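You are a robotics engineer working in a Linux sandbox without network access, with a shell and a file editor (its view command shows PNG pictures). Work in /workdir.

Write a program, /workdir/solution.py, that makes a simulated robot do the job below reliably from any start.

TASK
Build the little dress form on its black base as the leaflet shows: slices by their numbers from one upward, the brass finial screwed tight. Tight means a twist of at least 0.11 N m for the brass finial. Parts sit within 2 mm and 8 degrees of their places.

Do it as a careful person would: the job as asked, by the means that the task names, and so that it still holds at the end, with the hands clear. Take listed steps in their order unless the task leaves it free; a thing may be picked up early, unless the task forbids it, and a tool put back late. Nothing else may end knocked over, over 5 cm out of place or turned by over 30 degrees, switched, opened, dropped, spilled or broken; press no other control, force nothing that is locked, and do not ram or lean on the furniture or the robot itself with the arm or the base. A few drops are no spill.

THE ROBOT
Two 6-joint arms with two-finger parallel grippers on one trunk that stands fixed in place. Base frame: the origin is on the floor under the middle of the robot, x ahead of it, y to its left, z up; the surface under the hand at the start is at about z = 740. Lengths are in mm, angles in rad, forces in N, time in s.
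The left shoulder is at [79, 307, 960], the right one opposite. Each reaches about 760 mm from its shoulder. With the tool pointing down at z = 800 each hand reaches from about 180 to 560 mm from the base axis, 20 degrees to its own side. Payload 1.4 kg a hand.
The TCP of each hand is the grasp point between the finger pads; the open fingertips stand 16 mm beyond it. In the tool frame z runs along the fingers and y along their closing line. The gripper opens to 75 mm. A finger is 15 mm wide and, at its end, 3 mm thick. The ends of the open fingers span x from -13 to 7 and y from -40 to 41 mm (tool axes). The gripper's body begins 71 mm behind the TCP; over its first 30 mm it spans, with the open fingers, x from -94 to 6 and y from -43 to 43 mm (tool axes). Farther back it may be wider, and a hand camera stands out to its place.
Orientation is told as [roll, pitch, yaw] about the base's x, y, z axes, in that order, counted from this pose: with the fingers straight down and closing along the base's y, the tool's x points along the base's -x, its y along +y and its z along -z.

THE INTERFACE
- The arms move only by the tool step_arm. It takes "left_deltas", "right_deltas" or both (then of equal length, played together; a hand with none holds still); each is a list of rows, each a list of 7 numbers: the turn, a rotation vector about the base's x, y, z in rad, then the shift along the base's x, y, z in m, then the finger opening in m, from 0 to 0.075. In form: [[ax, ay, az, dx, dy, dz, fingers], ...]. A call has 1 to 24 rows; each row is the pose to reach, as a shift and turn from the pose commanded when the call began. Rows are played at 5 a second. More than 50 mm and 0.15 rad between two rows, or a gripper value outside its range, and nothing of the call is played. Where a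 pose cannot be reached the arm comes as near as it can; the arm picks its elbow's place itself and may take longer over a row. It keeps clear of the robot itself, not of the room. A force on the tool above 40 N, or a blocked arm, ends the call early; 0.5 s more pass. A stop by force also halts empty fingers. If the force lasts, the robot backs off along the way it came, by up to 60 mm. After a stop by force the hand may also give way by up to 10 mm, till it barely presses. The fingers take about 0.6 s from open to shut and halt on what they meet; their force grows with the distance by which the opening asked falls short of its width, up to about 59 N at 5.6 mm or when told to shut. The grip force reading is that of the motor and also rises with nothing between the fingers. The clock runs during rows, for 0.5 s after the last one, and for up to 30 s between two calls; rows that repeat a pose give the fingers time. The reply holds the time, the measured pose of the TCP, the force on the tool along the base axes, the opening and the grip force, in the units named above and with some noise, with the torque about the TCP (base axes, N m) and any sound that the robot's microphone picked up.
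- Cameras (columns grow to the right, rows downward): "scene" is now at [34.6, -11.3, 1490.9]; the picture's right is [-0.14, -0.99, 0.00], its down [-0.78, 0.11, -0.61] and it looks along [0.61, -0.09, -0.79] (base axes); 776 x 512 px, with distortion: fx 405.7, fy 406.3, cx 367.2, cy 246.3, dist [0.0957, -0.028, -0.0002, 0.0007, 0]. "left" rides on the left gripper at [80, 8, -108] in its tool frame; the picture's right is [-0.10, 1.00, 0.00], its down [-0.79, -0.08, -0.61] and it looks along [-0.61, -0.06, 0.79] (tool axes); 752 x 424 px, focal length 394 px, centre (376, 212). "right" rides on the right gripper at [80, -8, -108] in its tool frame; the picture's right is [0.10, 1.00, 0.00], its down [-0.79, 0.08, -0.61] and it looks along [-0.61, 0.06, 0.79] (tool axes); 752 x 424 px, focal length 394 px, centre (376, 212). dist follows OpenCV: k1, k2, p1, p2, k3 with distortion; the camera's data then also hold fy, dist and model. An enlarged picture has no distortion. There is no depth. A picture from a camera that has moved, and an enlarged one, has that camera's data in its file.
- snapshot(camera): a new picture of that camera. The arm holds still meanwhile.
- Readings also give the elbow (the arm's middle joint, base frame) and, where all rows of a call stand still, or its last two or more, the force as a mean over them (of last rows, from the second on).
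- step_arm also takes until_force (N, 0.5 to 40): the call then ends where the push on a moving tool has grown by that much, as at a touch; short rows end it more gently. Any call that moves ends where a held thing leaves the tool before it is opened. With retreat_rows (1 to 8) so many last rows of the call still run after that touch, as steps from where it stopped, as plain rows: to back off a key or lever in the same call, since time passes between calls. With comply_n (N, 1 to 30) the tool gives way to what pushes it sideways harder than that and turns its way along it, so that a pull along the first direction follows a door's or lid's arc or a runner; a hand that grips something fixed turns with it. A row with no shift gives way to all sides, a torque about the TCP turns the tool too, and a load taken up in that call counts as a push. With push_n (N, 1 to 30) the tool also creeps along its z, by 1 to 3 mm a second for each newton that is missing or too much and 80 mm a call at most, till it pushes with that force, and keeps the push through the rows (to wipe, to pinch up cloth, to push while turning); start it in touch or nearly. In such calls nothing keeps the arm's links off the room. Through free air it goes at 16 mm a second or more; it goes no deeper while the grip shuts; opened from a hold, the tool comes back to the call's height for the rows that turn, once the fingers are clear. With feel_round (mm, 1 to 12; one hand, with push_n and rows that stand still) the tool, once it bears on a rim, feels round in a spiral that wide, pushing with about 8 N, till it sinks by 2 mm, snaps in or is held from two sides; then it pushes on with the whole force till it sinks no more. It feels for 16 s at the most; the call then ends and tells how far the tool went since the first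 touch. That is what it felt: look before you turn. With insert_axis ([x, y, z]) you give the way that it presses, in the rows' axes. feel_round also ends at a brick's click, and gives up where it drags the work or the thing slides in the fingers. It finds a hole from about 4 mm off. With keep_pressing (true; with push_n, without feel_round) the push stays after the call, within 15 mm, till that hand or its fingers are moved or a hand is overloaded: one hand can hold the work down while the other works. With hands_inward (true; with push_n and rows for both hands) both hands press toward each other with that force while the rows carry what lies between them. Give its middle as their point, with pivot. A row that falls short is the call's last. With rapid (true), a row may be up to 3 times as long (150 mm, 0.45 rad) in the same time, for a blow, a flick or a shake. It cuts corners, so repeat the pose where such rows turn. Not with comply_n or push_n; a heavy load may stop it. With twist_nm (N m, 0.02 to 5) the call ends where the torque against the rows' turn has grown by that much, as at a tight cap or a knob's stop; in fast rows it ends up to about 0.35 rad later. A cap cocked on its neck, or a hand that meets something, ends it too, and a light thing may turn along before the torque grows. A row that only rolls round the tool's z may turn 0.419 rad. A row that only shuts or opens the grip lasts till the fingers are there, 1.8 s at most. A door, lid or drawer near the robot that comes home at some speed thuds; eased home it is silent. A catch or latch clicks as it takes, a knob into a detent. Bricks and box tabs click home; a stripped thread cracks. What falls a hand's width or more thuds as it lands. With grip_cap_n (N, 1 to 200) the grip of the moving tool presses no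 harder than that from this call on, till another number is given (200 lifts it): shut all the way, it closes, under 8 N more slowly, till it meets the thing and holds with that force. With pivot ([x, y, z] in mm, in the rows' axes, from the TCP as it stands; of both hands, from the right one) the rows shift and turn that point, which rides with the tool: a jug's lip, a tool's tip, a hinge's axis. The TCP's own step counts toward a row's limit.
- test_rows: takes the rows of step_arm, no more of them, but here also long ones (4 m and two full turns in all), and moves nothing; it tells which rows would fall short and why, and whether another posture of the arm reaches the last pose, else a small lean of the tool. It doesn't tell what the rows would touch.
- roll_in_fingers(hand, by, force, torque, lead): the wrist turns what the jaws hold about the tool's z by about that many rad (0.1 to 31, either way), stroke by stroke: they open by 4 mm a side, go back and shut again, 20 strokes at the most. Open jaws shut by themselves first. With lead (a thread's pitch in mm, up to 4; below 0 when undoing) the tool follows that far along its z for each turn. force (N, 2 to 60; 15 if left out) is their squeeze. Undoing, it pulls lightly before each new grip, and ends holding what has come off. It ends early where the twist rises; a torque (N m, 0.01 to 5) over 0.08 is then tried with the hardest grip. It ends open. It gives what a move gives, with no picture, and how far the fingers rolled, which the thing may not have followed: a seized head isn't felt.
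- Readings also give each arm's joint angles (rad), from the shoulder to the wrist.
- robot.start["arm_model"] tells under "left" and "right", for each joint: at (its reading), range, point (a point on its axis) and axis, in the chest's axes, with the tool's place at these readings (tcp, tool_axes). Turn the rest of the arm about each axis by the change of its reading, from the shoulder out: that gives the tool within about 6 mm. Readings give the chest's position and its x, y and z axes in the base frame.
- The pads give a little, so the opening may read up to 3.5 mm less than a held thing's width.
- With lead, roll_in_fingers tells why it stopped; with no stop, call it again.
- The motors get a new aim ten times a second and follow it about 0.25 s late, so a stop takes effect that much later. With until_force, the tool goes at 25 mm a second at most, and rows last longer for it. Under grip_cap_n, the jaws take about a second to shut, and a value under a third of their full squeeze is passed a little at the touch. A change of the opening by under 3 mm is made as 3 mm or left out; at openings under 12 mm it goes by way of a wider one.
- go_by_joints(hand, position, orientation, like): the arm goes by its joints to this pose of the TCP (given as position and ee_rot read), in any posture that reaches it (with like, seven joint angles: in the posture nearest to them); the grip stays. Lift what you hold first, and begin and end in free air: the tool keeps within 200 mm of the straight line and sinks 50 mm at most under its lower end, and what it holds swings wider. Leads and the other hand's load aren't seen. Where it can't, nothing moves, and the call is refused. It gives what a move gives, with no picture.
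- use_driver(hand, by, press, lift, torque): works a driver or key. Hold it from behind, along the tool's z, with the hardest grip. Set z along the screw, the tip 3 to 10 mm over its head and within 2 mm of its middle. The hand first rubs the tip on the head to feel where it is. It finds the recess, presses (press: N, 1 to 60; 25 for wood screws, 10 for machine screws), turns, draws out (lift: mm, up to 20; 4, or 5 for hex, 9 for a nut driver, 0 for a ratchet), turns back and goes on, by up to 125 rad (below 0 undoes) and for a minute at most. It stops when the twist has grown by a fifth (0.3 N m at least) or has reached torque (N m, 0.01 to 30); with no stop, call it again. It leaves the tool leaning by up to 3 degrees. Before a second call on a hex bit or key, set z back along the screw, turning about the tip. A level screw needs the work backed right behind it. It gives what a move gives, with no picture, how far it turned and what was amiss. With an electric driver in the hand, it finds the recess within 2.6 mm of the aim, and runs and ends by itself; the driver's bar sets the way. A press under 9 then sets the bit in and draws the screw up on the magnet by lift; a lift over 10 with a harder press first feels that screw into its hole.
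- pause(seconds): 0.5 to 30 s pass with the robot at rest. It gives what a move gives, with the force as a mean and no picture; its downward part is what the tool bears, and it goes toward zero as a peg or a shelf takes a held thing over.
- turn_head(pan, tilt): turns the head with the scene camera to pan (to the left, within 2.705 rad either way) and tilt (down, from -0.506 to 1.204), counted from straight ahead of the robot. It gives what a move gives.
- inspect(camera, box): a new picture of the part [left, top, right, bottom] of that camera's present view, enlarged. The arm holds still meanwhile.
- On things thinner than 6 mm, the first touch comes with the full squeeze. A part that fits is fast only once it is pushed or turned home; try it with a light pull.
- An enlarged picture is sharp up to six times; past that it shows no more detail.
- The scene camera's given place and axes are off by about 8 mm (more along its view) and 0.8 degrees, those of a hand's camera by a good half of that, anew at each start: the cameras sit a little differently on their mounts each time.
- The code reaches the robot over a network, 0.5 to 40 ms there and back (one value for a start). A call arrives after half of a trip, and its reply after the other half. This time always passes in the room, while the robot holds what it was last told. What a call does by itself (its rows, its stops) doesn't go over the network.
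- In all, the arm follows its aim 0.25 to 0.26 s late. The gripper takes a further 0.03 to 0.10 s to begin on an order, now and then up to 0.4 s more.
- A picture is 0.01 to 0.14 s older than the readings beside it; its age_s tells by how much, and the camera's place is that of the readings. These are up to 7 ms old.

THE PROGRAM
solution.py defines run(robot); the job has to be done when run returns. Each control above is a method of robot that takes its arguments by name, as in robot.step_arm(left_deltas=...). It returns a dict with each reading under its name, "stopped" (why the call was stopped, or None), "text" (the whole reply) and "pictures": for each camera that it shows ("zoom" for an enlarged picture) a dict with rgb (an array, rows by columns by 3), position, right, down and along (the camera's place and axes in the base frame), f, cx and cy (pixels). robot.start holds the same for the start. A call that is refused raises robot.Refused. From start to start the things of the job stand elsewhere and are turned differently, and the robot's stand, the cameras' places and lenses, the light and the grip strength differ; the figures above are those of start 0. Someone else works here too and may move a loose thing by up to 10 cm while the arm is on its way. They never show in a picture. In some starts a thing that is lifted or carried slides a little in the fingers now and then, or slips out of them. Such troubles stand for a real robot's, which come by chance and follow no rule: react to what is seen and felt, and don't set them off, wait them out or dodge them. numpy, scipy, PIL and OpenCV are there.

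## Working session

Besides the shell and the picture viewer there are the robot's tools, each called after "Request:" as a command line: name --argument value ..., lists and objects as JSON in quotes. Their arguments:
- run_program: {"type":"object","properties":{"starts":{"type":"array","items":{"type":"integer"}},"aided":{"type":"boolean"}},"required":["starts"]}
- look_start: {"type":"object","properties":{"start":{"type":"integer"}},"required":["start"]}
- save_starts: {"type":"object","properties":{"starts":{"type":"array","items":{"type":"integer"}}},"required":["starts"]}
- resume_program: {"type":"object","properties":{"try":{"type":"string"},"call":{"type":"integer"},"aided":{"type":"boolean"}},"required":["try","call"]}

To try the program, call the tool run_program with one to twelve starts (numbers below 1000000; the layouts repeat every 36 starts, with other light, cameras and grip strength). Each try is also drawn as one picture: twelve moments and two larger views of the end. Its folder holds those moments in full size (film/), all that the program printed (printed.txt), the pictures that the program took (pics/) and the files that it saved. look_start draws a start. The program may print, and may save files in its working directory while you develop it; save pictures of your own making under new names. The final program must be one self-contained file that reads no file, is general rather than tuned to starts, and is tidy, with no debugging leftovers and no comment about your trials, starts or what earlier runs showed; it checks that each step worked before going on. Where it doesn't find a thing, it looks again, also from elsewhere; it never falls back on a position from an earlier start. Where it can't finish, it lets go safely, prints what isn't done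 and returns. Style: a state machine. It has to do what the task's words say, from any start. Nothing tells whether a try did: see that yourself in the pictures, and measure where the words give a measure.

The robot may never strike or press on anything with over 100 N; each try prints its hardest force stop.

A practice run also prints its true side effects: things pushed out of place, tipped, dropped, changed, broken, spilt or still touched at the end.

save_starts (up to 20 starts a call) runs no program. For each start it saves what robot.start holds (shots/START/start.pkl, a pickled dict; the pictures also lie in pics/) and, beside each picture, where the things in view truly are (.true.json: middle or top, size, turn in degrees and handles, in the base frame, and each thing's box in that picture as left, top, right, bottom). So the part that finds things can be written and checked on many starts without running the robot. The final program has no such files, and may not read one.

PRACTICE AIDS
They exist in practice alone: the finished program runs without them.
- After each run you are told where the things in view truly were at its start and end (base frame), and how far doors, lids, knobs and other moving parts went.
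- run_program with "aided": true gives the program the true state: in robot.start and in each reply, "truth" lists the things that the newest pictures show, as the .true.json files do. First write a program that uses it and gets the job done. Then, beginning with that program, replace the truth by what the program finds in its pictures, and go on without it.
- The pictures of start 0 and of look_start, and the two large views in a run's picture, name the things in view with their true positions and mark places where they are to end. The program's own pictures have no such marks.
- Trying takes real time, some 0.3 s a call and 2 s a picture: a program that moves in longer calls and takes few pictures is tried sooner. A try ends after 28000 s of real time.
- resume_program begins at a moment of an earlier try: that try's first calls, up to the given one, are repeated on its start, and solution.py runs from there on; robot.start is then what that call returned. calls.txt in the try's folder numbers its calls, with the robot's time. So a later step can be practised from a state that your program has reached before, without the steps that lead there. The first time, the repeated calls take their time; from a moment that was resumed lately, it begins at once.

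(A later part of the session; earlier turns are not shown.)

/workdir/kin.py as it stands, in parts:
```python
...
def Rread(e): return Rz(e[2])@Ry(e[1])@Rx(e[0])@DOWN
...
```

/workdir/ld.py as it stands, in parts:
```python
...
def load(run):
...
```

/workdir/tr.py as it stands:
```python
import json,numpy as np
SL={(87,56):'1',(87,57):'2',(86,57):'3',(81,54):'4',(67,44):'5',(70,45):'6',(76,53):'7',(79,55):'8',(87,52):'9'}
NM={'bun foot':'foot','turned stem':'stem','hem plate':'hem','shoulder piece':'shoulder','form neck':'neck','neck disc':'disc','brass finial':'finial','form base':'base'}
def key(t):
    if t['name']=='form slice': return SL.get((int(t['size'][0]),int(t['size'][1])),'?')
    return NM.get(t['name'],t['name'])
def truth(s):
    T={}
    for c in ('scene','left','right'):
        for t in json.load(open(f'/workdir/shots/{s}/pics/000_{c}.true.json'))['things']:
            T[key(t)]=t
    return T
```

```bash
cd /workdir; cat vis.py shp.py solution.py
```

```text
import numpy as np, cv2
from scipy.spatial import ConvexHull
from kin import rot,Rz,Rx,Ry
def pose(R=np.eye(3), p=(0,0,0)):
    T=np.eye(4); T[:3,:3]=R; T[:3,3]=p; return T
def inv(T): return pose(T[:3,:3].T,-T[:3,:3].T@T[:3,3])
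def apply(T,P): return np.asarray(P,float)@T[:3,:3].T+T[:3,3]
def unit(v): return v/(np.linalg.norm(v,axis=-1,keepdims=True)+1e-12)
def nudge(T,x): return pose(rot(x[:3])@T[:3,:3],T[:3,3]+x[3:])
def planes_of(P):
    return np.unique(ConvexHull(P).equations.round(3),axis=0)
def hidden(P,eye,planes,skin):
    gap=-(P@planes[:,:3].T+planes[:,3]+skin); rate=(eye-P)@planes[:,:3].T
    t=gap/np.where(abs(rate)<1e-9,1e-9,rate)
    return np.maximum(np.where(rate<0,t,0).max(1),0)<np.where(rate>=0,t,1).min(1)
class Shape:
    """lofts: list of (rings K x N x 3, kind); kind 'solid' or 'line'"""
    def __init__(s,lofts,spacing=1.5):
        I0,I1,N1,N2,SH,LO=[],[],[],[],[],[]; base=0; s.hulls=[]
        for li,(V,kind) in enumerate(lofts):
            K,N,_=V.shape; idx=base+np.arange(K*N).reshape(K,N); base+=K*N
            nx=np.roll(V,-1,1)
            F=unit(np.cross(nx[1:]-V[:-1],V[1:]-nx[:-1]))
            up=np.tile([0,0,1.],(1,N,1))
            G=np.concatenate([-up,F,up]) if kind=='solid' else np.concatenate([up,up])*(1 if kind=='top' else -1)
            for a,b,n1,n2 in ((idx,np.roll(idx,-1,1),G[:-1],G[1:]),(idx[:-1],idx[1:],np.roll(F,1,1),F)):
                I0.append(a.ravel());I1.append(b.ravel());N1.append(n1.reshape(-1,3));N2.append(n2.reshape(-1,3))
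                SH.append(((n1*n2).sum(-1)<0.85).ravel()|(kind!='solid')); LO.append(np.full(a.size,li))
            if kind=='solid': s.hulls.append(planes_of(V[:,::max(1,N//24)].reshape(-1,3)))
        s.V=np.concatenate([V.reshape(-1,3) for V,_ in lofts])
        I0,I1,N1,N2,SH,LO=map(np.concatenate,(I0,I1,N1,N2,SH,LO))
        L=np.linalg.norm(s.V[I1]-s.V[I0],axis=1); n=np.maximum(1,np.round(L/spacing)).astype(int)
        e=np.repeat(np.arange(len(n)),n); t=(np.concatenate([np.arange(k) for k in n])+.5)/n[e]
        s.i0,s.i1,s.t=I0[e],I1[e],t[:,None]; s.n1,s.n2,s.sharp,s.loft=N1[e],N2[e],SH[e],LO[e]; s.length=(L/n)[e]
        s.P=s.points(s.V); s.T=unit(s.V[s.i1]-s.V[s.i0])
    def points(s,V): return V[s.i0]*(1-s.t)+V[s.i1]*s.t
    def seen(s,eye):
        d=unit(eye-s.P); a=(d*s.n1).sum(1); b=(d*s.n2).sum(1)
        i=np.nonzero((a*b<0)|(s.sharp&(a>0)&(b>0)))[0]
        for h in s.hulls: i=i[~hidden(s.P[i],eye,h,0.5)]
        return i
class View:
    def __init__(s,c,rgb,T=None):
        s.T=pose(np.array([c['right'],c['down'],c['along']]).T,c['position']) if T is None else T
        s.f=c['f']; s.c=np.array([c['cx'],c['cy']])-PIX; s.rgb=rgb
        s.im=cv2.GaussianBlur(np.sqrt(rgb.astype(np.float32)+6)*16,(0,0),1.0); s.fields={}; s.blocks=[]
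    @property
    def eye(s): return s.T[:3,3]
    def project(s,P):
        X=(np.asarray(P,float)-s.eye)@s.T[:3,:3]; return X[...,:2]/X[...,2:]*s.f+s.c
    def scale(s,p): return s.f/max(1,(p-s.eye)@s.T[:3,2])
    def sample(s,u,im=None):
        u=u.astype(np.float32); return cv2.remap(s.im if im is None else im,u[...,0],u[...,1],cv2.INTER_LINEAR,borderMode=cv2.BORDER_REPLICATE)
    def outline(s,shape,T):
        i=shape.seen(apply(inv(T),s.eye)); P=apply(T,shape.P[i]); u=s.project(P)
        t=s.project(P+shape.T[i]@T[:3,:3].T*0.1)-u
        size=np.linalg.norm(t,axis=1)*10/s.scale(T[:3,3]); n=unit(t)[:,::-1]*[1,-1]
        ok=(u>4).all(1)&(u<np.array(s.im.shape[1::-1])-5).all(1)
        for Tb,h,skin in s.blocks:
            Ti=inv(Tb); ok&=~hidden(apply(Ti,P),apply(Ti,s.eye),h,skin)
        return i[ok],P[ok],u[ok],n[ok],(size*shape.length[i])[ok]
    def field(s,step):
        if step not in s.fields:
            im=cv2.resize(s.im,None,fx=1/step,fy=1/step,interpolation=cv2.INTER_AREA)
            gx,gy=cv2.Sobel(im,-1,1,0)/8,cv2.Sobel(im,-1,0,1)/8
            z=np.stack([(gx*gx-gy*gy).sum(2),2*(gx*gy).sum(2)],-1)
            s.fields[step]=cv2.GaussianBlur(z/(np.linalg.norm(z,axis=2,keepdims=True)+30),(0,0),0.9)
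        return s.fields[step]
    def slide(s,shape,T,reach,grain=0.8):
        k=s.scale(T[:3,3]); step=max(1,int(round(k*grain))); G=s.field(step); r=int(reach*k/step)+1
        _,_,u,n,w=s.outline(shape,T)
        if len(u)<10: return -1,T
        u=np.round((u+.5)/step-.5).astype(int); u=np.minimum(u,np.array(G.shape[1::-1])-1)
        lo=u.min(0); hi=u.max(0)+1
        K=np.zeros((hi[1]-lo[1],hi[0]-lo[0],2),np.float32)
        np.add.at(K,(u[:,1]-lo[1],u[:,0]-lo[0]),np.stack([n[:,0]**2-n[:,1]**2,2*n[:,0]*n[:,1]],1)*w[:,None])
        G=cv2.copyMakeBorder(G,r,r,r,r,cv2.BORDER_CONSTANT,value=0)[lo[1]:hi[1]+2*r,lo[0]:hi[0]+2*r]
        _,best,_,at=cv2.minMaxLoc(cv2.matchTemplate(G,K,cv2.TM_CCORR))
        d=(np.array(at)-r)*step/k
        return best/w.sum(),pose(T[:3,:3],T[:3,3]+s.T[:3,:2]@d)
    def edges(s,shape,T,reach):
        i,P,u,n,w=s.outline(shape,T); k=s.scale(T[:3,3])
        if len(i)<5: return i,P,np.zeros((len(i),3)),np.zeros(len(i)),w*0,w
        R=max(reach*k,1.5); r=int(R*1.5)+3; o=np.arange(-r,r+1)
        t=n[:,::-1]*[1,-1]*min(2.,0.4*k)
        prof=sum(s.sample(u[:,None]+n[:,None]*o[:,None]+t[:,None]*j) for j in (-1,0,1))/3
        g=np.linalg.norm(prof[:,2:]-prof[:,:-2],axis=2)/2
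        a,b,c=g[:,:-2],g[:,1:-1],g[:,2:]; o=o[2:-2]
        score=np.where((b>=a)&(b>c),b/(b+8)*np.exp(-.5*(o/R)**2),0); j=score.argmax(1); m=np.arange(len(j))
        a,b,c=a[m,j],b[m,j],c[m,j]
        d=(o[j]+np.clip(.5*(a-c)/np.minimum(a-2*b+c,-1e-6),-.5,.5))/k
        X=(P-s.eye)@s.T[:3,:3]
        J=np.c_[n,-(n*X[:,:2]).sum(1)/X[:,2]]*(s.f/X[:,2:]/k)@s.T[:3,:3].T
        return i,P,J,d,w*(score[m,j]>0)*b*b/(b*b+16),w
    def fit(s,shape,T,sigma,reaches=(2,1.2,.8,.5,.35,.35),prior=None):
        from scipy.spatial.transform import Rotation as Ro
        prior=T if prior is None else prior; W=np.diag(1/np.square(sigma)); floor=0.5/s.scale(T[:3,3])
        for reach in reaches:
            i,P,J,d,w,w0=s.edges(shape,T,reach)
            if len(i)<5: return T,0.
            J=np.c_[np.cross(P-T[:3,3],J),J]; x=np.zeros(6); c=max(reach*.4,floor)
            off=np.r_[Ro.from_matrix(prior[:3,:3]@T[:3,:3].T).as_rotvec(),prior[:3,3]-T[:3,3]]
            for _ in range(4):
                ww=w/(1+((d-J@x)/c)**2)**2/c**2/8
                x=np.linalg.solve(J.T*ww@J+W,J.T*ww@d+W@off)
            T=nudge(T,x)
        return T,float((w*(abs(d-J@x)<max(.3,floor*1.5))).sum()/w0.sum())
    def draw(s,shape,T,im=None,col=(0,0,255)):
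        im=s.rgb[...,::-1].copy() if im is None else im
        for u in s.outline(shape,T)[2]: cv2.circle(im,tuple(np.round(u*16).astype(int).tolist()),10,col,-1,cv2.LINE_AA,4)
        return im
PIX=0.5
def oval(a,b,z,n=2.,bust=0.,N=72,front=None,bx=12.,bw=14.,y0=0.):
    t=np.arange(N)*2*np.pi/N; c,s=np.cos(t),np.sin(t)
    x=a*np.sign(c)*abs(c)**(2/n); y=np.sign(s)*abs(s)**(2/n)
    y=y*np.where(s>0,b,b if front is None else front)+np.minimum(y,0)*bust*np.exp(-((abs(x)-bx)/bw)**2)
    return np.c_[x,y+y0,np.full(N,z)]
def turned(profile,N=48): return np.array([oval(r,r,z,N=N) for r,z in profile])
def peg(z,wb=12.3,wf=7.5,yb=6.5,yf=-6.5,h=9.,c=1.3,cz=1.3):
    k=(wb-wf)/(yb-yf); m=np.hypot(1,k)
    def ring(d,zz): 
        f,b=wf+k*d-m*d,wb-k*d-m*d
        return [[f,yf+d,zz],[b,yb-d,zz],[-b,yb-d,zz],[-f,yf+d,zz]]
    return np.array([ring(0,z),ring(0,z+h-cz),ring(c,z+h)])
from vis import *
P0={}
for k,v in enumerate([(43.1,27.8,26.2,0),(43.5,29.4,26.7,0),(43.3,30.4,26.7,0),(40.45,28.2,25.9,0),(33.4,21.6,22.5,0),(31.8,19.9,21.5,0),(34.9,21.5,23.4,0),(37.9,22.7,27,4.9),(39.8,24,25.6,3.15),(43.4,21.4,18.95,0)]):
    P0[f'ring{k}']=np.array([v[0],v[1],v[2],2.3,v[3]])
for k in range(1,10): P0[f'mid{k}']=np.zeros(4)
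P0['bust']=np.array([15.,14.8])
P0['H']=np.array([18.])
P0['peg']=np.array([11.5,7,1.3,1.55])
P0['foot']=np.array([27,27,11,24.5,21.5,17.5,12,18.5])
P0['stem']=np.array([17.5,17.5,12,13,16,12.3,20,13,27,19,31,19,34])
P0['hem']=np.array([45,29,2.,11.7,1.5,14])
P0['shoulder']=np.array([43,19.6,41.5,18.4,31.5,16.6,17,15,18,2.3,18.2,16.2,14.8,14.1])
P0['neck']=np.array([16,14,18,3,33,2,34])
P0['disc']=np.array([16,8.3,15.9,8.4,3.4])
P0['finial']=np.array([10.8,13,8.7,15.5,9.85,1.,3.3,17.4,6.25,20.2,6.2,23.2,2.76,26.1])
P0['base']=np.array([62,62,6,59,9,28,19])
def lofts(k,P):
    def ring(v,z): return oval(v[0],v[1],z,v[3],v[4],front=v[2],bx=P['bust'][0],bw=P['bust'][1])
    if k.isdigit():
        i=int(k);H=P['H'][0];a,b=P[f'ring{i-1}'],P[f'ring{i}'];m=P[f'mid{i}'][[0,1,3,0,2]]*[1,1,1,0,1]
        return [(np.array([ring(a+(b-a)*t+m*4*t*(1-t),H*t) for t in (0,1/3,2/3,1)]),'solid'),(peg(H,*P['peg'][:2],6,-6,9,*P['peg'][2:]),'solid')]
    v=P[k]
    if k=='foot': return [(turned([(v[0],0),(v[1],v[2]),(v[3],14),(v[4],16.2),(v[5],17.7),(v[6],v[7])]),'solid'),(peg(v[7],*P['peg'][:2],6,-6,10,*P['peg'][2:]),'solid')]
    if k=='stem': return [(turned([(v[0],0),(v[1],v[2]),(v[3],v[4])]),'solid'),(turned([(v[3],v[4]),(v[5],21),(v[7],27)]),'solid'),(turned([(v[7],27),(v[9],v[10]),(v[11],v[12])]),'solid'),(peg(v[12],*P['peg'][:2],6,-6,10,*P['peg'][2:]),'solid')]
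    if k=='hem': return [(np.array([oval(v[0],v[1],0,v[2]),oval(v[0],v[1],v[3],v[2]),oval(v[0]-v[4],v[1]-v[4]*v[1]/v[0],v[5],v[2])]),'solid'),(peg(v[5],*P['peg'][:2],6,-6,9,*P['peg'][2:]),'solid')]
    if k=='shoulder': return [(np.array([ring(P['ring9'],0),oval(v[0],v[1],3,v[9],front=v[10]),oval(v[2],v[3],7.5,v[9],front=v[11]),oval(v[4],v[5],13,v[9],front=v[12]),oval(v[6],v[7],v[8],v[9],front=v[13])]),'solid'),(peg(v[8],*P['peg'][:2],6,-6,9,*P['peg'][2:]),'solid')]
    if k=='neck': return [(turned([(v[0],0),(v[1],v[2])]),'solid'),(turned([(v[3],v[2]),(v[3],v[4]),(v[5],v[6])],16),'solid')]
    if k=='disc': return [(turned([(v[0],0),(v[0],v[1])]),'solid'),(turned([(v[4],v[1])],16),'top')]
    if k=='finial': return [(turned([(v[4],0),(v[0],v[5]),(v[0],v[1]),(v[2],v[3])],32),'solid'),(turned([(v[6],v[7]),(v[8],v[9]),(v[10],v[11]),(v[12],v[13])],24),'solid')]
    if k=='base': return [(turned([(v[0],0),(v[1],v[2]),(v[3],v[4]),(v[5],v[6])],96),'solid'),(turned([(v[5],v[6])],72),'top'),(peg(v[6],*P['peg'][:2],6,-6,11,*P['peg'][2:]),'solid')]
NAMES=['foot','stem','hem',*'123456789','shoulder','neck','disc','finial','base']
def true_pose(k,t):
    y=np.radians(t['yaw']); c=np.array([*t['centre'][:2],740.])
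    if k=='finial':
        R=Rz(y+np.pi/2)@Ry(np.pi/2); return pose(R,c+[0,0,10.6]-R[:,2]*13.5)
    return pose(Rz(y),c+Rz(y)@[0,{'7':2.7,'8':2.7,'9':2.5}.get(k,0),0])
import sys; sys.path.insert(0,'/workdir')
from arm import *
from shp import *
from tr import key
def run(robot):
    b=Bot(robot); R,L=Arm(b,'right'),Arm(b,'left'); P=pickle.load(open('/workdir/tmp/P.pkl','rb'))
    T={key(t):t for t in robot.start['truth']}
    r=b.call('go_by_joints',hand='right',position=[400,-300,900],orientation=[0,-0.5,0]); b.cmd['right']=(np.array([400,-300,900.]),Rread([0,-.5,0])); b.show('right','gbj'); print(r['clock'],r['text'][-200:])
    R.go(pose(tool(0,.2),[420,-420,900]),tag='a')
    for g in (75,40,12,0):
        R.play([b.qc('right')],g,hold=2); print(b.last['right_opening'])
        b.call('inspect',tag=f'tips{g}',camera='right',box=[216,110,536,290])
    R.go(pose(tool(0,0),[370,-60,920]),joint=True,g=40,tag='show')
    for yaw,pit in ((-1.57,.75),(-1.0,.6)):
        L.go(L.aim([385,-60,975],330,yaw,pit,.2),joint=True,tol=3); L.look(tag='side'); L.look([380,-60,925],70,tag='tip')
    R.go(pose(tool(1.57,0),[370,-60,920]),joint=True,tol=3); L.look(tag='front')
    L.go(pose(tool(0,0),[300,350,960]),joint=True,tol=9)
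    # pick slice 5 by its parallel faces, slice 1 by face and corner
    k='5'; sh=Shape(lofts(k,P)); X=true_pose(k,T[k])
    G=pose(tool(np.pi,.5),[0,0,19.5])@pose(np.eye(3),[0,0,-16])
    for d in (60,25):
        R.go(nudge(X@G,[0,0,0,0,0,d]),joint=d==60,g=36,tag='hover')
        v=R.look(X[:3,3]+[0,0,15],100,tag='hover'); X,q=v.fit(sh,v.slide(sh,X,25)[1],[.06]*3+[10]*3); print(q,X[:3,3],np.degrees(rv(X[:3,:3])))
    R.go(X@G,tag='at'); R.look(X[:3,3]+[0,0,20],50,tag='at')
    R.play([b.qc('right')],0,hold=3); b.show('right','shut'); R.look(X[:3,3]+[0,0,20],50,tag='shut')
    H=inv(R.T)@X
    R.go(nudge(X@G,[0,0,0,0,0,60]),tag='up',tol=2); b.show('right'); v=R.look((R.T@H)[:3,3],90,tag='up')
    Y,q=v.fit(sh,R.T@H,[.06]*3+[3]*3); print('inhand',q,logT(Y,R.T@H).round(3))
    R.go(pose(tool(1.2,.6),[400,-60,1000]),joint=True,tol=3); C=(R.T@H)[:3,3]
    R.go(pose(tool(1.2,1.4),[400,-60,1000]),joint=True,tol=3); C=(R.T@H)[:3,3]; b.show('right')
    L.go(L.aim(C,260,-1.4,.8,.25),joint=True,tol=3); L.look(C,70,tag='under'); L.look(tag='under')
    b.save()
```

```bash
cd /workdir; ls runs/006_start0 runs/006_start0/pics; cat runs/006_start0/printed.txt; cat mont.py ld.py tr.py; cat runs/006_start0/calls.txt | grep -v step_arm
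```

```text
runs/006_start0:
calls.txt
film
film.png
log.pkl
pics
printed.txt
solution.py

runs/006_start0/pics:
000_left.json
000_left.png
000_right.json
000_right.png
000_scene.json
000_scene.png
010_zoom.json
010_zoom.png
012_zoom.json
012_zoom.png
015_zoom.json
015_zoom.png
017_zoom.json
017_zoom.png
028_left.json
028_left.png
029_zoom.json
029_zoom.png
034_left.json
034_left.png
035_zoom.json
035_zoom.png
038_left.json
038_left.png
048_zoom.json
048_zoom.png
056_zoom.json
056_zoom.png
064_zoom.json
064_zoom.png
066_zoom.json
066_zoom.png
072_zoom.json
072_zoom.png
080_zoom.json
080_zoom.png
081_left.json
081_left.png
1 gbj pos [ 382.6 -295.6  889.5] err [-17.4   4.4 -10.5] rot [ 0.92  5.95 -0.44] dq [  7.  33. -17.  90.  -7.  21.] F [8.3, 1.9, 0.3] T [0.08, 0.2, -0.04] op 74.9 0.1
1.1  0.0, 2.135, 0.548, 1.564, 0.021]
right_elbow: [97.1, -299.9, 1223.1]
chest position: [-0.0, -0.2, 959.9]
chest axes: [[1.0, 0.0, 0.0], [0.0, 1.0, 0.0], [0.0, 0.0, 1.0]]
head pan, tilt: [-0.14, 0.911]
settle a [3.3, 4.0, 1.4, 2.5, 3.5, 3.6] [ 2.  -0.3  3. ] [-0.  -0.4 -0.2]
74.9
39.9
12.2
0.0
settle show [2.8, 1.0, 1.2, 3.1, 2.3, 1.5] [1.1 0.7 0.7] [ 0.2 -0.2  0.1]
settle  [4.6, 2.7] [ 1.6  1.3 -1.7] [ 0.1 -0.1  0.1]
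settle  [3.5, 3.5, 1.4] [ 0.6 -0.3  1.2] [-0.1 -0.2 -0. ]
settle  [3.0, 2.8] [ 0.6 -1.  -2.6] [-0.2  0.3  0.1]
settle  [2.0] [-1.6  0.8 -0.8] [ 0.1  0.3 -0.1]
settle hover [4.6, 1.0, 1.6, 1.3, 3.5, 1.3] [0.6 0.7 0.9] [ 0.2 -0.2  0.1]
0.8949517165375003 [ 479.645 -263.675  741.246] [  2.407  -0.181 -90.583]
settle hover [3.1, 2.9, 1.5, 1.8, 1.1, 1.4] [ 0.8  1.2 -0.1] [ 0.  -0.2  0.2]
0.8771886760377635 [ 479.242 -265.81   740.957] [  2.473  -0.434 -90.559]
settle at [2.9, 2.8, 2.4, 1.6, 1.2, 1.2] [-1.   0.4  0.6] [0.  0.3 0. ]
56 shut pos [ 482.2 -274.8  775. ] err [-0.116  6.473 14.874] rot [1.06 0.38 0.1 ] dq [  8. -27. -18.  49. -18.   8.] F [-0.9, 1.1, 6.4] T [-0.1, 0.24, -0.03] op 10.6 58.4
settle up [7.2, 4.2, 4.7, 1.9] [-1.2 -1.2 -1. ] [-0.   0.4 -0.1]
61  pos [ 476.9 -275.4  833.3] err [-0.951  0.247  3.2  ] rot [-0.89 -0.89  0.08] dq [  6. -24.  25. -20.  16.   5.] F [-8.6, 2.2, -0.2] T [-0.14, -0.08, -0.07] op 10.6 58.8
inhand 0.30890708058830524 [-0.027 -0.03  -0.045  0.768  1.021 -0.995]
settle  [10.5, 1.7] [ 0.9 -1.4  0.2] [-0.  -0.  -0.2]
settle  [7.1, 1.2] [ 0.5  1.  -0.3] [0.2 0.1 0.1]
66  pos [400.5 -59.  999.7] err [ 5.834  3.356 16.581] rot [ 0.7  -3.85 -0.3 ] dq [  8. -18. -14. -29.  18.  -7.] F [-1.2, 0.6, 2.4] T [0.0, -0.22, -0.11] op 10.6 58.2
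settle  [2.5] [-2.3  0.1  1. ] [0.3 0.1 0.2]
import sys, cv2, numpy as np
def mont(files,out,cols=2,scale=1.0,gamma=1.0):
    ims=[cv2.imread(f) if isinstance(f,str) else f for f in files]
    ims=[cv2.resize(i,None,fx=scale,fy=scale,interpolation=cv2.INTER_AREA if scale<1 else cv2.INTER_CUBIC) for i in ims]
    h=max(i.shape[0] for i in ims); w=max(i.shape[1] for i in ims)
    rows=(len(ims)+cols-1)//cols
    M=np.zeros((rows*h,cols*w,3),np.uint8)
    for k,i in enumerate(ims):
        M[k//cols*h:k//cols*h+i.shape[0],k%cols*w:k%cols*w+i.shape[1]]=i
    if gamma!=1: M=(255*(M/255.)**gamma).astype(np.uint8)
    cv2.imwrite(out,M)
if __name__=='__main__':
    mont(sys.argv[5:],sys.argv[1],int(sys.argv[2]),float(sys.argv[3]),float(sys.argv[4]))
import pickle,glob,cv2,numpy as np,json,os
from dev import *
from tr import key
from mont import mont
def load(run):
    L=pickle.load(open(f'{run}/log.pkl','rb'))
    files=sorted(glob.glob(f'{run}/pics/*.png'),key=lambda f:int(os.path.basename(f).split('_')[0]))
    files=[f for f in files if not os.path.basename(f).startswith('000')]
    i=0
    for e in L:
        for c,p in e['pics'].items():
            p['file']=files[i]; i+=1
            assert c in p['file'],(c,p['file'])
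    return L
def img(p): return cv2.imread(p['file'])
def axes(c): return np.array([c['right'],c['down'],c['along']])
def corr(c,x):
    c=dict(c); R=rot(x[:3]); c['position']=c['position']+x[3:]
    for k in ('right','down','along'): c[k]=R@c[k]
    return c
def back(c,u,z):
    u=np.asarray(u,float); d=np.concatenate([(u-[c['cx'],c['cy']])/c['f'],np.ones(u.shape[:-1]+(1,))],-1)@axes(c)
    return c['position']+d*((z-c['position'][2])/d[...,2:])
def rect(im,c,ctr,yaw,z,half=(55,40),s=6):
    X,Y=np.meshgrid(np.arange(-half[0]*s,half[0]*s+1)/s,-np.arange(-half[1]*s,half[1]*s+1)/s)
    P=np.stack([X,Y,0*X],-1)@Rz(yaw).T+[ctr[0],ctr[1],z]
    u=proj(c,P).astype(np.float32)
    return cv2.remap(im,u[...,0],u[...,1],cv2.INTER_CUBIC)
import json,numpy as np
SL={(87,56):'1',(87,57):'2',(86,57):'3',(81,54):'4',(67,44):'5',(70,45):'6',(76,53):'7',(79,55):'8',(87,52):'9'}
NM={'bun foot':'foot','turned stem':'stem','hem plate':'hem','shoulder piece':'shoulder','form neck':'neck','neck disc':'disc','brass finial':'finial','form base':'base'}
def key(t):
    if t['name']=='form slice': return SL.get((int(t['size'][0]),int(t['size'][1])),'?')
    return NM.get(t['name'],t['name'])
def truth(s):
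    T={}
    for c in ('scene','left','right'):
        for t in json.load(open(f'/workdir/shots/{s}/pics/000_{c}.true.json'))['things']:
            T[key(t)]=t
    return T
1 1.1 s go_by_joints
9 9.2 s inspect
11 10.5 s inspect
13 11.8 s inspect
15 13.2 s inspect
24 26.9 s snapshot
25 27.0 s inspect
29 31.8 s snapshot
30 31.8 s inspect
33 36.6 s snapshot
41 48.1 s inspect
48 54.0 s inspect
55 59.5 s inspect
57 61.0 s inspect
62 65.2 s inspect
68 78.6 s inspect
69 78.6 s snapshot
```

View /workdir/start0/pics/000_scene.png

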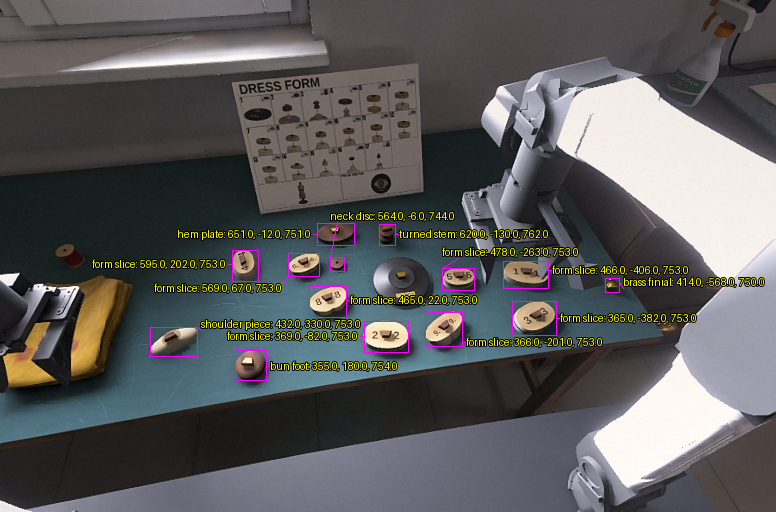

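```bash
cd /workdir; p=runs/006_start0/pics; python3 mont.py tmp/m1.png 2 0.8 0.8 $p/010_zoom.png $p/012_zoom.png $p/015_zoom.png $p/017_zoom.png $p/028_left.png $p/029_zoom.png $p/034_left.png $p/035_zoom.png; python3 mont.py tmp/m2.png 2 0.8 0.8 $p/038_left.png $p/048_zoom.png $p/056_zoom.png $p/064_zoom.png $p/066_zoom.png $p/072_zoom.png $p/080_zoom.png $p/081_left.png; python3 -c "
import cv2;print(cv2.imread('tmp/m1.png').shape,cv2.imread('tmp/m2.png').shape)"
```

```text
(1356, 1204, 3) (1356, 1204, 3)
```

View /workdir/tmp/m1.png

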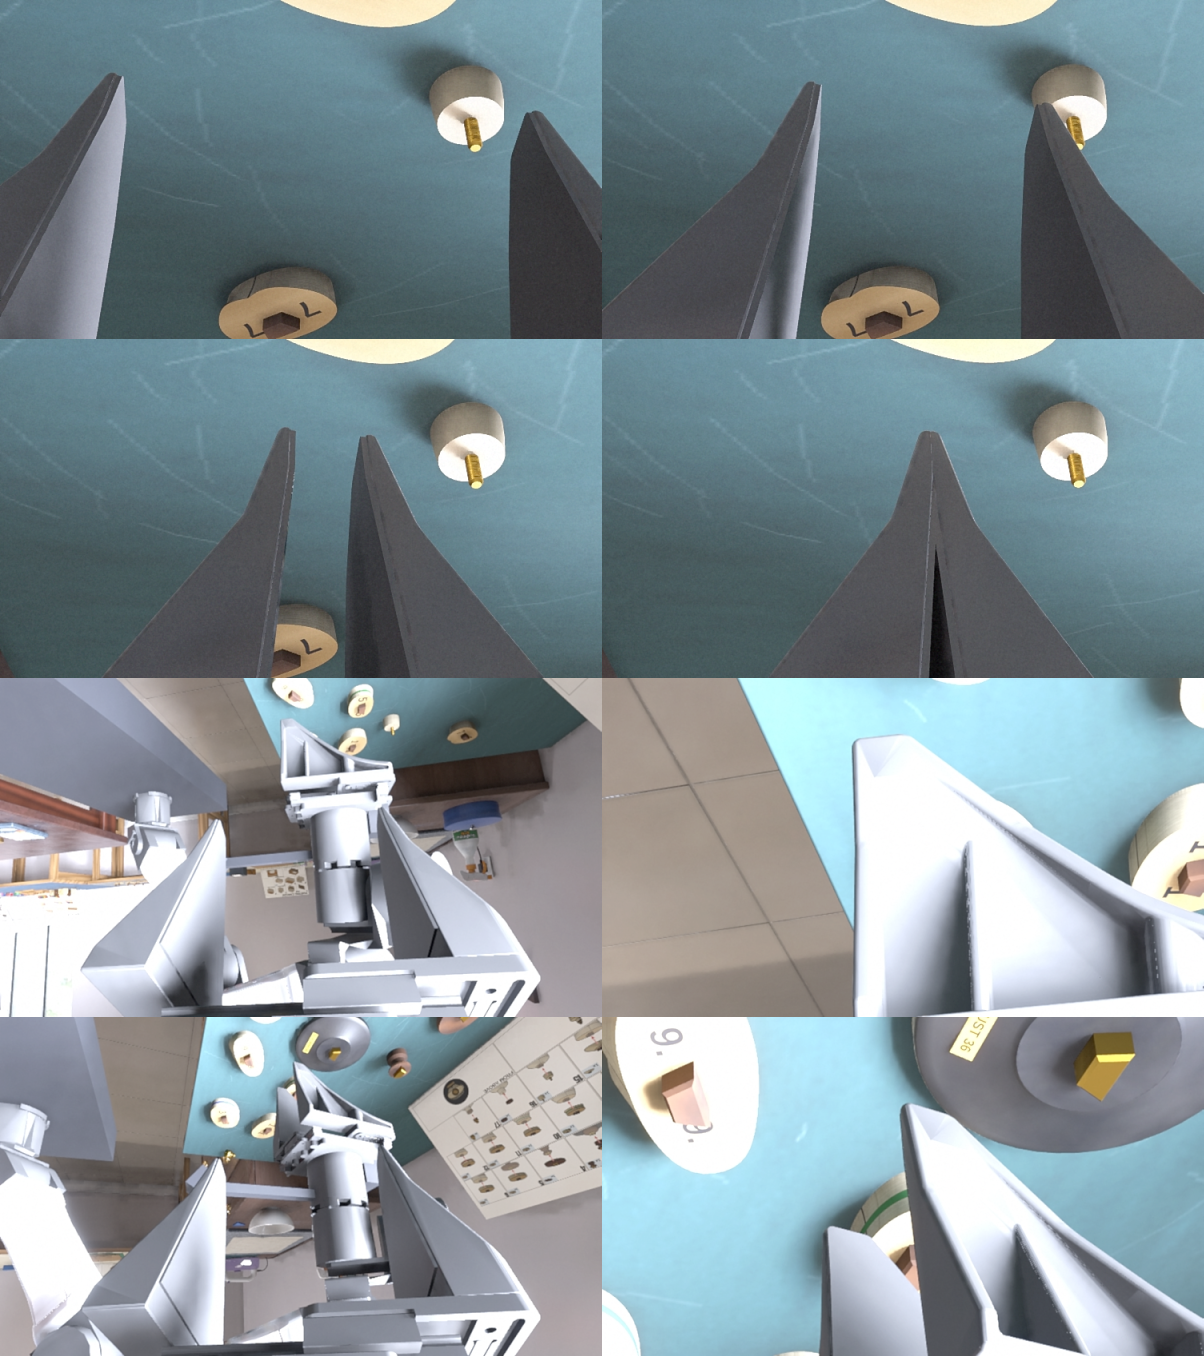

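View /workdir/tmp/m2.png

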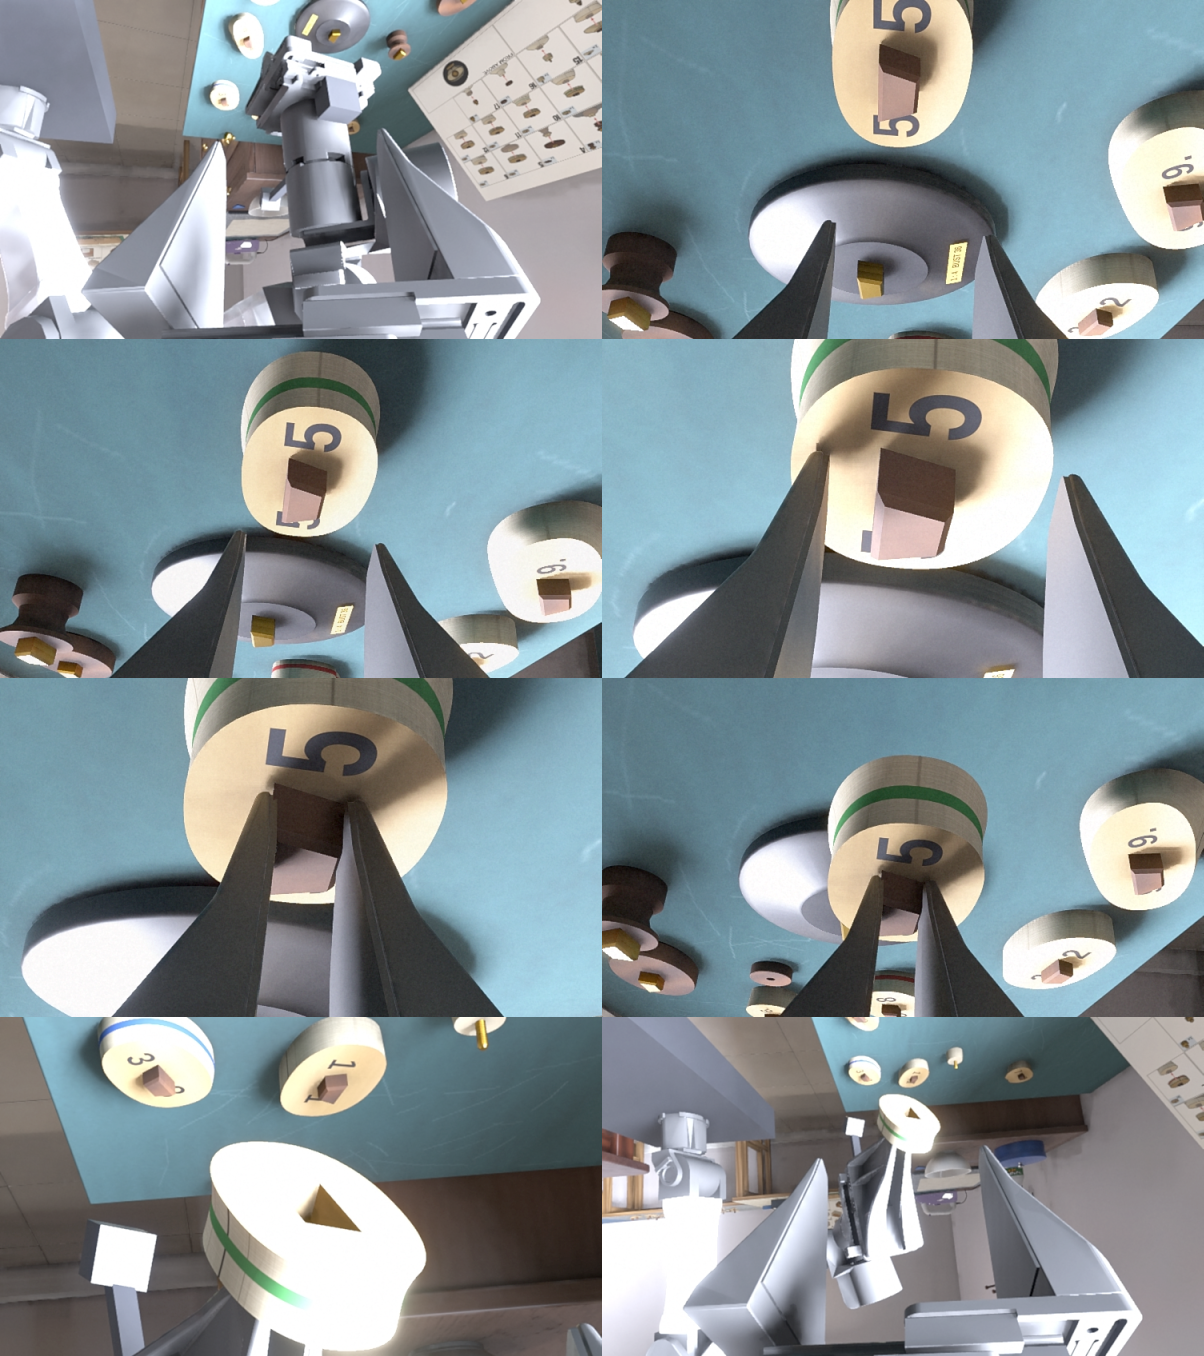

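```bash
cd /workdir; cat > tmp/a1.py <<'E'
import sys; sys.path.insert(0,'/workdir')
from ld import *
L=pickle.load(open('runs/006_start0/log.pkl','rb'))
h='right';pq=pc=None;pt=0
for e in L[:58]:
    if h+'_position' not in e['last']: continue
    q=ik(h,np.array(e['last'][h+'_position']),Rread(e['last'][h+'_ee_rot'])); c=ik(h,*e['cmd'][h])
    if pq is not None and (e['n']<23 or e['n']>33):
        f=lambda v:' '.join('%5.0f'%x if abs(x)>99 else '%5.1f'%x for x in v*1000)
        print('%2d %s %.1f'%(e['n'],'R' if 'right_deltas' in e['args'] else '-',e['last']['clock']-pt),'dc',f(c-pc),'|dq',f(q-pq),'|gap',f(c-q))
    pq,pc,pt=q,c,e['last']['clock']
E
python3 tmp/a1.py
```

```text
 2 R 2.0 dc  -488   357  29.2  -530 -31.5  -486 |dq  -320   361  -516   366 -45.6  -324 |gap  -6.2  23.5 -23.7  27.0  10.0 -16.8
 3 R 0.9 dc  -0.0   0.0  -4.9   1.5 -35.0  -1.9 |dq  -0.6  -0.4  -1.2   7.1 -10.7  -4.8 |gap  -5.6  24.0 -27.4  21.4 -14.3 -13.8
 4 R 1.0 dc   0.0   0.3  -6.8 -47.5  31.5   0.0 |dq   0.2   0.7  -4.1  -5.7   5.5  -4.2 |gap  -5.8  23.5 -30.1 -20.4  11.6  -9.6
 5 R 0.9 dc  -0.0   0.0  -3.6  44.2 -28.5  27.9 |dq  -0.3  -0.3  -9.5  -0.3  -4.4   5.2 |gap  -5.5  23.9 -24.2  24.1 -12.5  13.0
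 6 R 0.9 dc   0.0  -0.0  53.3   1.5  27.1   0.0 |dq   0.1   1.9  10.4   7.3   4.5   0.9 |gap  -5.6  22.0  18.7  18.4  10.0  12.1
 7 R 1.3 dc  -0.0 -51.3 -49.2 -44.4 -25.0  -0.0 |dq   0.2  -2.4 -15.8  -0.6  -3.6   2.3 |gap  -5.8 -26.9 -14.8 -25.4 -11.5   9.8
 8 R 1.1 dc   0.0   0.0   0.0   0.0   0.0   0.0 |dq  -0.5  -2.2   2.0  -3.6  -1.3  -0.2 |gap  -5.4 -24.7 -16.8 -21.8 -10.2  10.0
 9 - 0.0 dc   0.0   0.0   0.0   0.0   0.0   0.0 |dq   0.0   0.0   0.0   0.0   0.0   0.0 |gap  -5.4 -24.7 -16.8 -21.8 -10.2  10.0
10 R 1.3 dc   0.0   0.0   0.0   0.0   0.0   0.0 |dq   0.2   0.6  -1.6   1.0   0.0   0.2 |gap  -5.5 -25.2 -15.2 -22.8 -10.2   9.9
11 - 0.0 dc   0.0   0.0   0.0   0.0   0.0   0.0 |dq   0.0   0.0   0.0   0.0   0.0   0.0 |gap  -5.5 -25.2 -15.2 -22.8 -10.2   9.9
12 R 1.3 dc   0.0   0.0   0.0   0.0   0.0   0.0 |dq  -0.2   0.2  -1.6   1.3  -0.0  -0.2 |gap  -5.4 -25.5 -13.6 -24.2 -10.2  10.0
13 - 0.0 dc   0.0   0.0   0.0   0.0   0.0   0.0 |dq   0.0   0.0   0.0   0.0   0.0   0.0 |gap  -5.4 -25.5 -13.6 -24.2 -10.2  10.0
14 R 1.4 dc   0.0   0.0   0.0   0.0   0.0   0.0 |dq  -0.6  -1.0   0.6  -1.5  -0.7  -0.5 |gap  -4.8 -24.5 -14.2 -22.6  -9.4  10.5
15 - 0.0 dc   0.0   0.0   0.0   0.0   0.0   0.0 |dq   0.0   0.0   0.0   0.0   0.0   0.0 |gap  -4.8 -24.5 -14.2 -22.6  -9.4  10.5
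16 R 3.5 dc   922   255  -370   404  84.7   901 |dq   915   207  -363   357  58.0   896 |gap   2.3  23.5 -20.9  24.5  17.3  15.7
17 R 0.9 dc -13.1   0.7  -2.0   2.5   3.5   2.6 |dq  -4.3   1.2  -3.2   7.5   4.7   5.7 |gap  -6.5  23.0 -19.8  19.4  16.1  12.6
18 R 1.0 dc   0.0   0.0  -0.7 -46.4   1.8   0.0 |dq  -0.6   2.3  -4.2  -3.9   3.9   1.4 |gap  -5.9  20.7 -16.2 -23.1  14.0  11.3
19 R 0.9 dc   0.0 -50.0  39.3  44.4 -27.4   0.0 |dq  -0.3  -4.2  13.3   3.1  -3.4  -1.4 |gap  -5.6 -25.2   9.8  18.2 -10.0  12.6
20 R 0.9 dc   0.0  48.2 -36.6 -43.3  26.1   0.0 |dq   0.4   2.0  -1.2  -8.2   5.0   3.4 |gap  -6.0  21.1 -25.6 -16.9  11.0   9.2
21 R 0.9 dc   0.0  -0.0  -7.0  41.9 -24.7 -23.6 |dq  -0.2  -0.1 -12.0   4.3  -4.4  -6.2 |gap  -5.8  21.2 -20.6  20.7  -9.3  -8.2
22 - 4.7 dc   0.0   0.0   0.0   0.0   0.0   0.0 |dq  -1.0   1.2  -2.8   1.0  -0.8  -1.0 |gap  -4.8  20.0 -17.8  19.7  -8.5  -7.2
34 - 3.6 dc   0.0   0.0   0.0   0.0   0.0   0.0 |dq   0.6  -0.7   0.3   0.4   0.0  -1.4 |gap   8.3 -36.7  13.0 -19.0  12.8  -8.6
35 R 3.2 dc  -782   103   266  -340  -521  -691 |dq  -773  46.0   254  -327  -487  -688 |gap  -1.2  20.8  25.4 -32.3 -20.4 -11.5
36 R 0.9 dc  14.7   0.0   5.8  -6.6  -5.5  -0.0 |dq   5.1   0.4  12.3 -10.6  -9.1  -5.3 |gap   8.4  20.3  18.9 -28.3 -16.8  -6.2
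37 R 1.0 dc   0.0 -57.3 -40.8  -2.1  -1.5  20.8 |dq   0.5  -5.0   0.9  -5.4  -2.6   3.2 |gap   7.9 -32.0 -22.8 -25.0 -15.7  11.4
38 R 0.9 dc  -0.0  57.2  -1.3  48.1   0.0   0.0 |dq   0.9   3.1  -3.5   3.4  -0.1   1.1 |gap   7.0  22.1 -20.6  19.7 -15.6  10.3
39 R 1.0 dc -12.1   0.9  41.5  -0.0   0.0   0.0 |dq  -5.3   1.1   8.0   4.3  -0.6  -2.3 |gap   0.2  21.9  13.0  15.4 -15.0  12.6
40 R 0.9 dc  12.2   0.0 -40.0 -45.8   0.0   0.0 |dq   4.5  -0.5  -8.2  -3.8  -1.5   0.3 |gap   8.0  22.4 -18.8 -26.7 -13.5  12.3
41 - 0.0 dc   0.0   0.0   0.0   0.0   0.0   0.0 |dq   0.0   0.0   0.0   0.0   0.0   0.0 |gap   8.0  22.4 -18.8 -26.7 -13.5  12.3
42 R 1.2 dc -22.8  58.4  88.4  -100 -25.3  -101 |dq  -8.1  56.7  60.6  -102 -23.2 -79.8 |gap  -6.8  24.1   9.0 -25.4 -15.6  -8.7
43 R 0.9 dc  -3.1   1.1 -33.4  42.7   0.0   0.0 |dq  -0.5   2.1  -8.1   4.7  -2.1  -2.3 |gap  -9.4  23.1 -16.2  12.6 -13.4  -6.4
44 R 1.0 dc  -4.5   0.0  30.8 -42.2  27.5   0.0 |dq  -8.2  -0.2   1.7  -5.4   0.8  -0.8 |gap  -5.7  23.3  12.9 -24.2  13.3  -5.6
45 R 0.9 dc  16.3  -0.0   1.0  39.3   1.3   0.0 |dq   6.6   0.2   1.6   1.9   1.2   1.2 |gap   4.0  23.2  12.4  13.2  13.3  -6.8
46 R 1.0 dc -14.2   0.0  -0.0   0.0   0.0   0.0 |dq  -5.8   0.3   1.2   1.3   0.1  -0.3 |gap  -4.5  22.8  11.2  11.9  13.2  -6.5
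47 R 0.9 dc  11.0  -0.0 -29.5 -37.9   0.0  -0.0 |dq   4.3  -0.1  -1.0  -5.4  -0.3  -0.8 |gap   2.2  22.9 -17.2 -20.5  13.6  -5.7
48 - 0.0 dc   0.0   0.0   0.0   0.0   0.0   0.0 |dq   0.0   0.0   0.0   0.0   0.0   0.0 |gap   2.2  22.9 -17.2 -20.5  13.6  -5.7
49 R 0.9 dc -13.9  46.5  61.6 -76.4   1.9  -4.8 |dq  -4.7  44.9  30.9 -62.9   2.6  -1.9 |gap  -7.1  24.5  13.4 -34.0  12.9  -8.6
50 R 1.0 dc  -1.8   1.1   0.7 -10.2   0.0   0.0 |dq   0.0   0.5  -0.5  -0.0   0.0   0.0 |gap  -8.9  25.1  14.6 -44.2  12.9  -8.6
51 R 0.9 dc  -1.8   0.7   1.2 -10.1   0.0  -0.0 |dq  -1.5   0.0   0.8  -1.6  -2.1  -1.8 |gap  -9.1  25.7  14.9 -52.7  15.0  -6.9
52 R 0.9 dc  -0.6   0.6  -0.0  -8.8   1.6   0.0 |dq   0.3  -0.0  -0.3  -3.4   1.8   0.4 |gap -10.1  26.4  15.2 -58.1  14.7  -7.3
53 R 0.9 dc  -0.8   0.7   0.0  -6.1  -0.0   0.0 |dq  -0.2   1.2  -1.8   0.7  -0.0  -0.2 |gap -10.7  25.8  17.0 -64.9  14.7  -7.0
54 R 0.9 dc  -0.7  -0.0   2.1  -6.6   0.0   0.0 |dq  -0.0  -0.9   0.7  -1.0  -0.0   0.6 |gap -11.4  26.7  18.4 -70.5  14.8  -7.6
55 - 0.0 dc   0.0   0.0   0.0   0.0   0.0   0.0 |dq   0.0   0.0   0.0   0.0   0.0   0.0 |gap -11.4  26.7  18.4 -70.5  14.8  -7.6
56 R 1.5 dc  -0.0   0.0   0.0   0.0   0.0   0.0 |dq  -3.1  -0.3   1.3 -22.8  -3.2   0.5 |gap  -8.3  27.0  17.1 -47.7  18.0  -8.1
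57 - 0.0 dc   0.0   0.0   0.0   0.0   0.0   0.0 |dq   0.0   0.0   0.0   0.0   0.0   0.0 |gap  -8.3  27.0  17.1 -47.7  18.0  -8.1
58 R 1.4 dc  13.2  -168  -111   263   0.1   1.0 |dq   4.2  -117 -80.1   187   4.3  -1.1 |gap   0.7 -23.5 -13.9  28.1  13.8  -6.1
```

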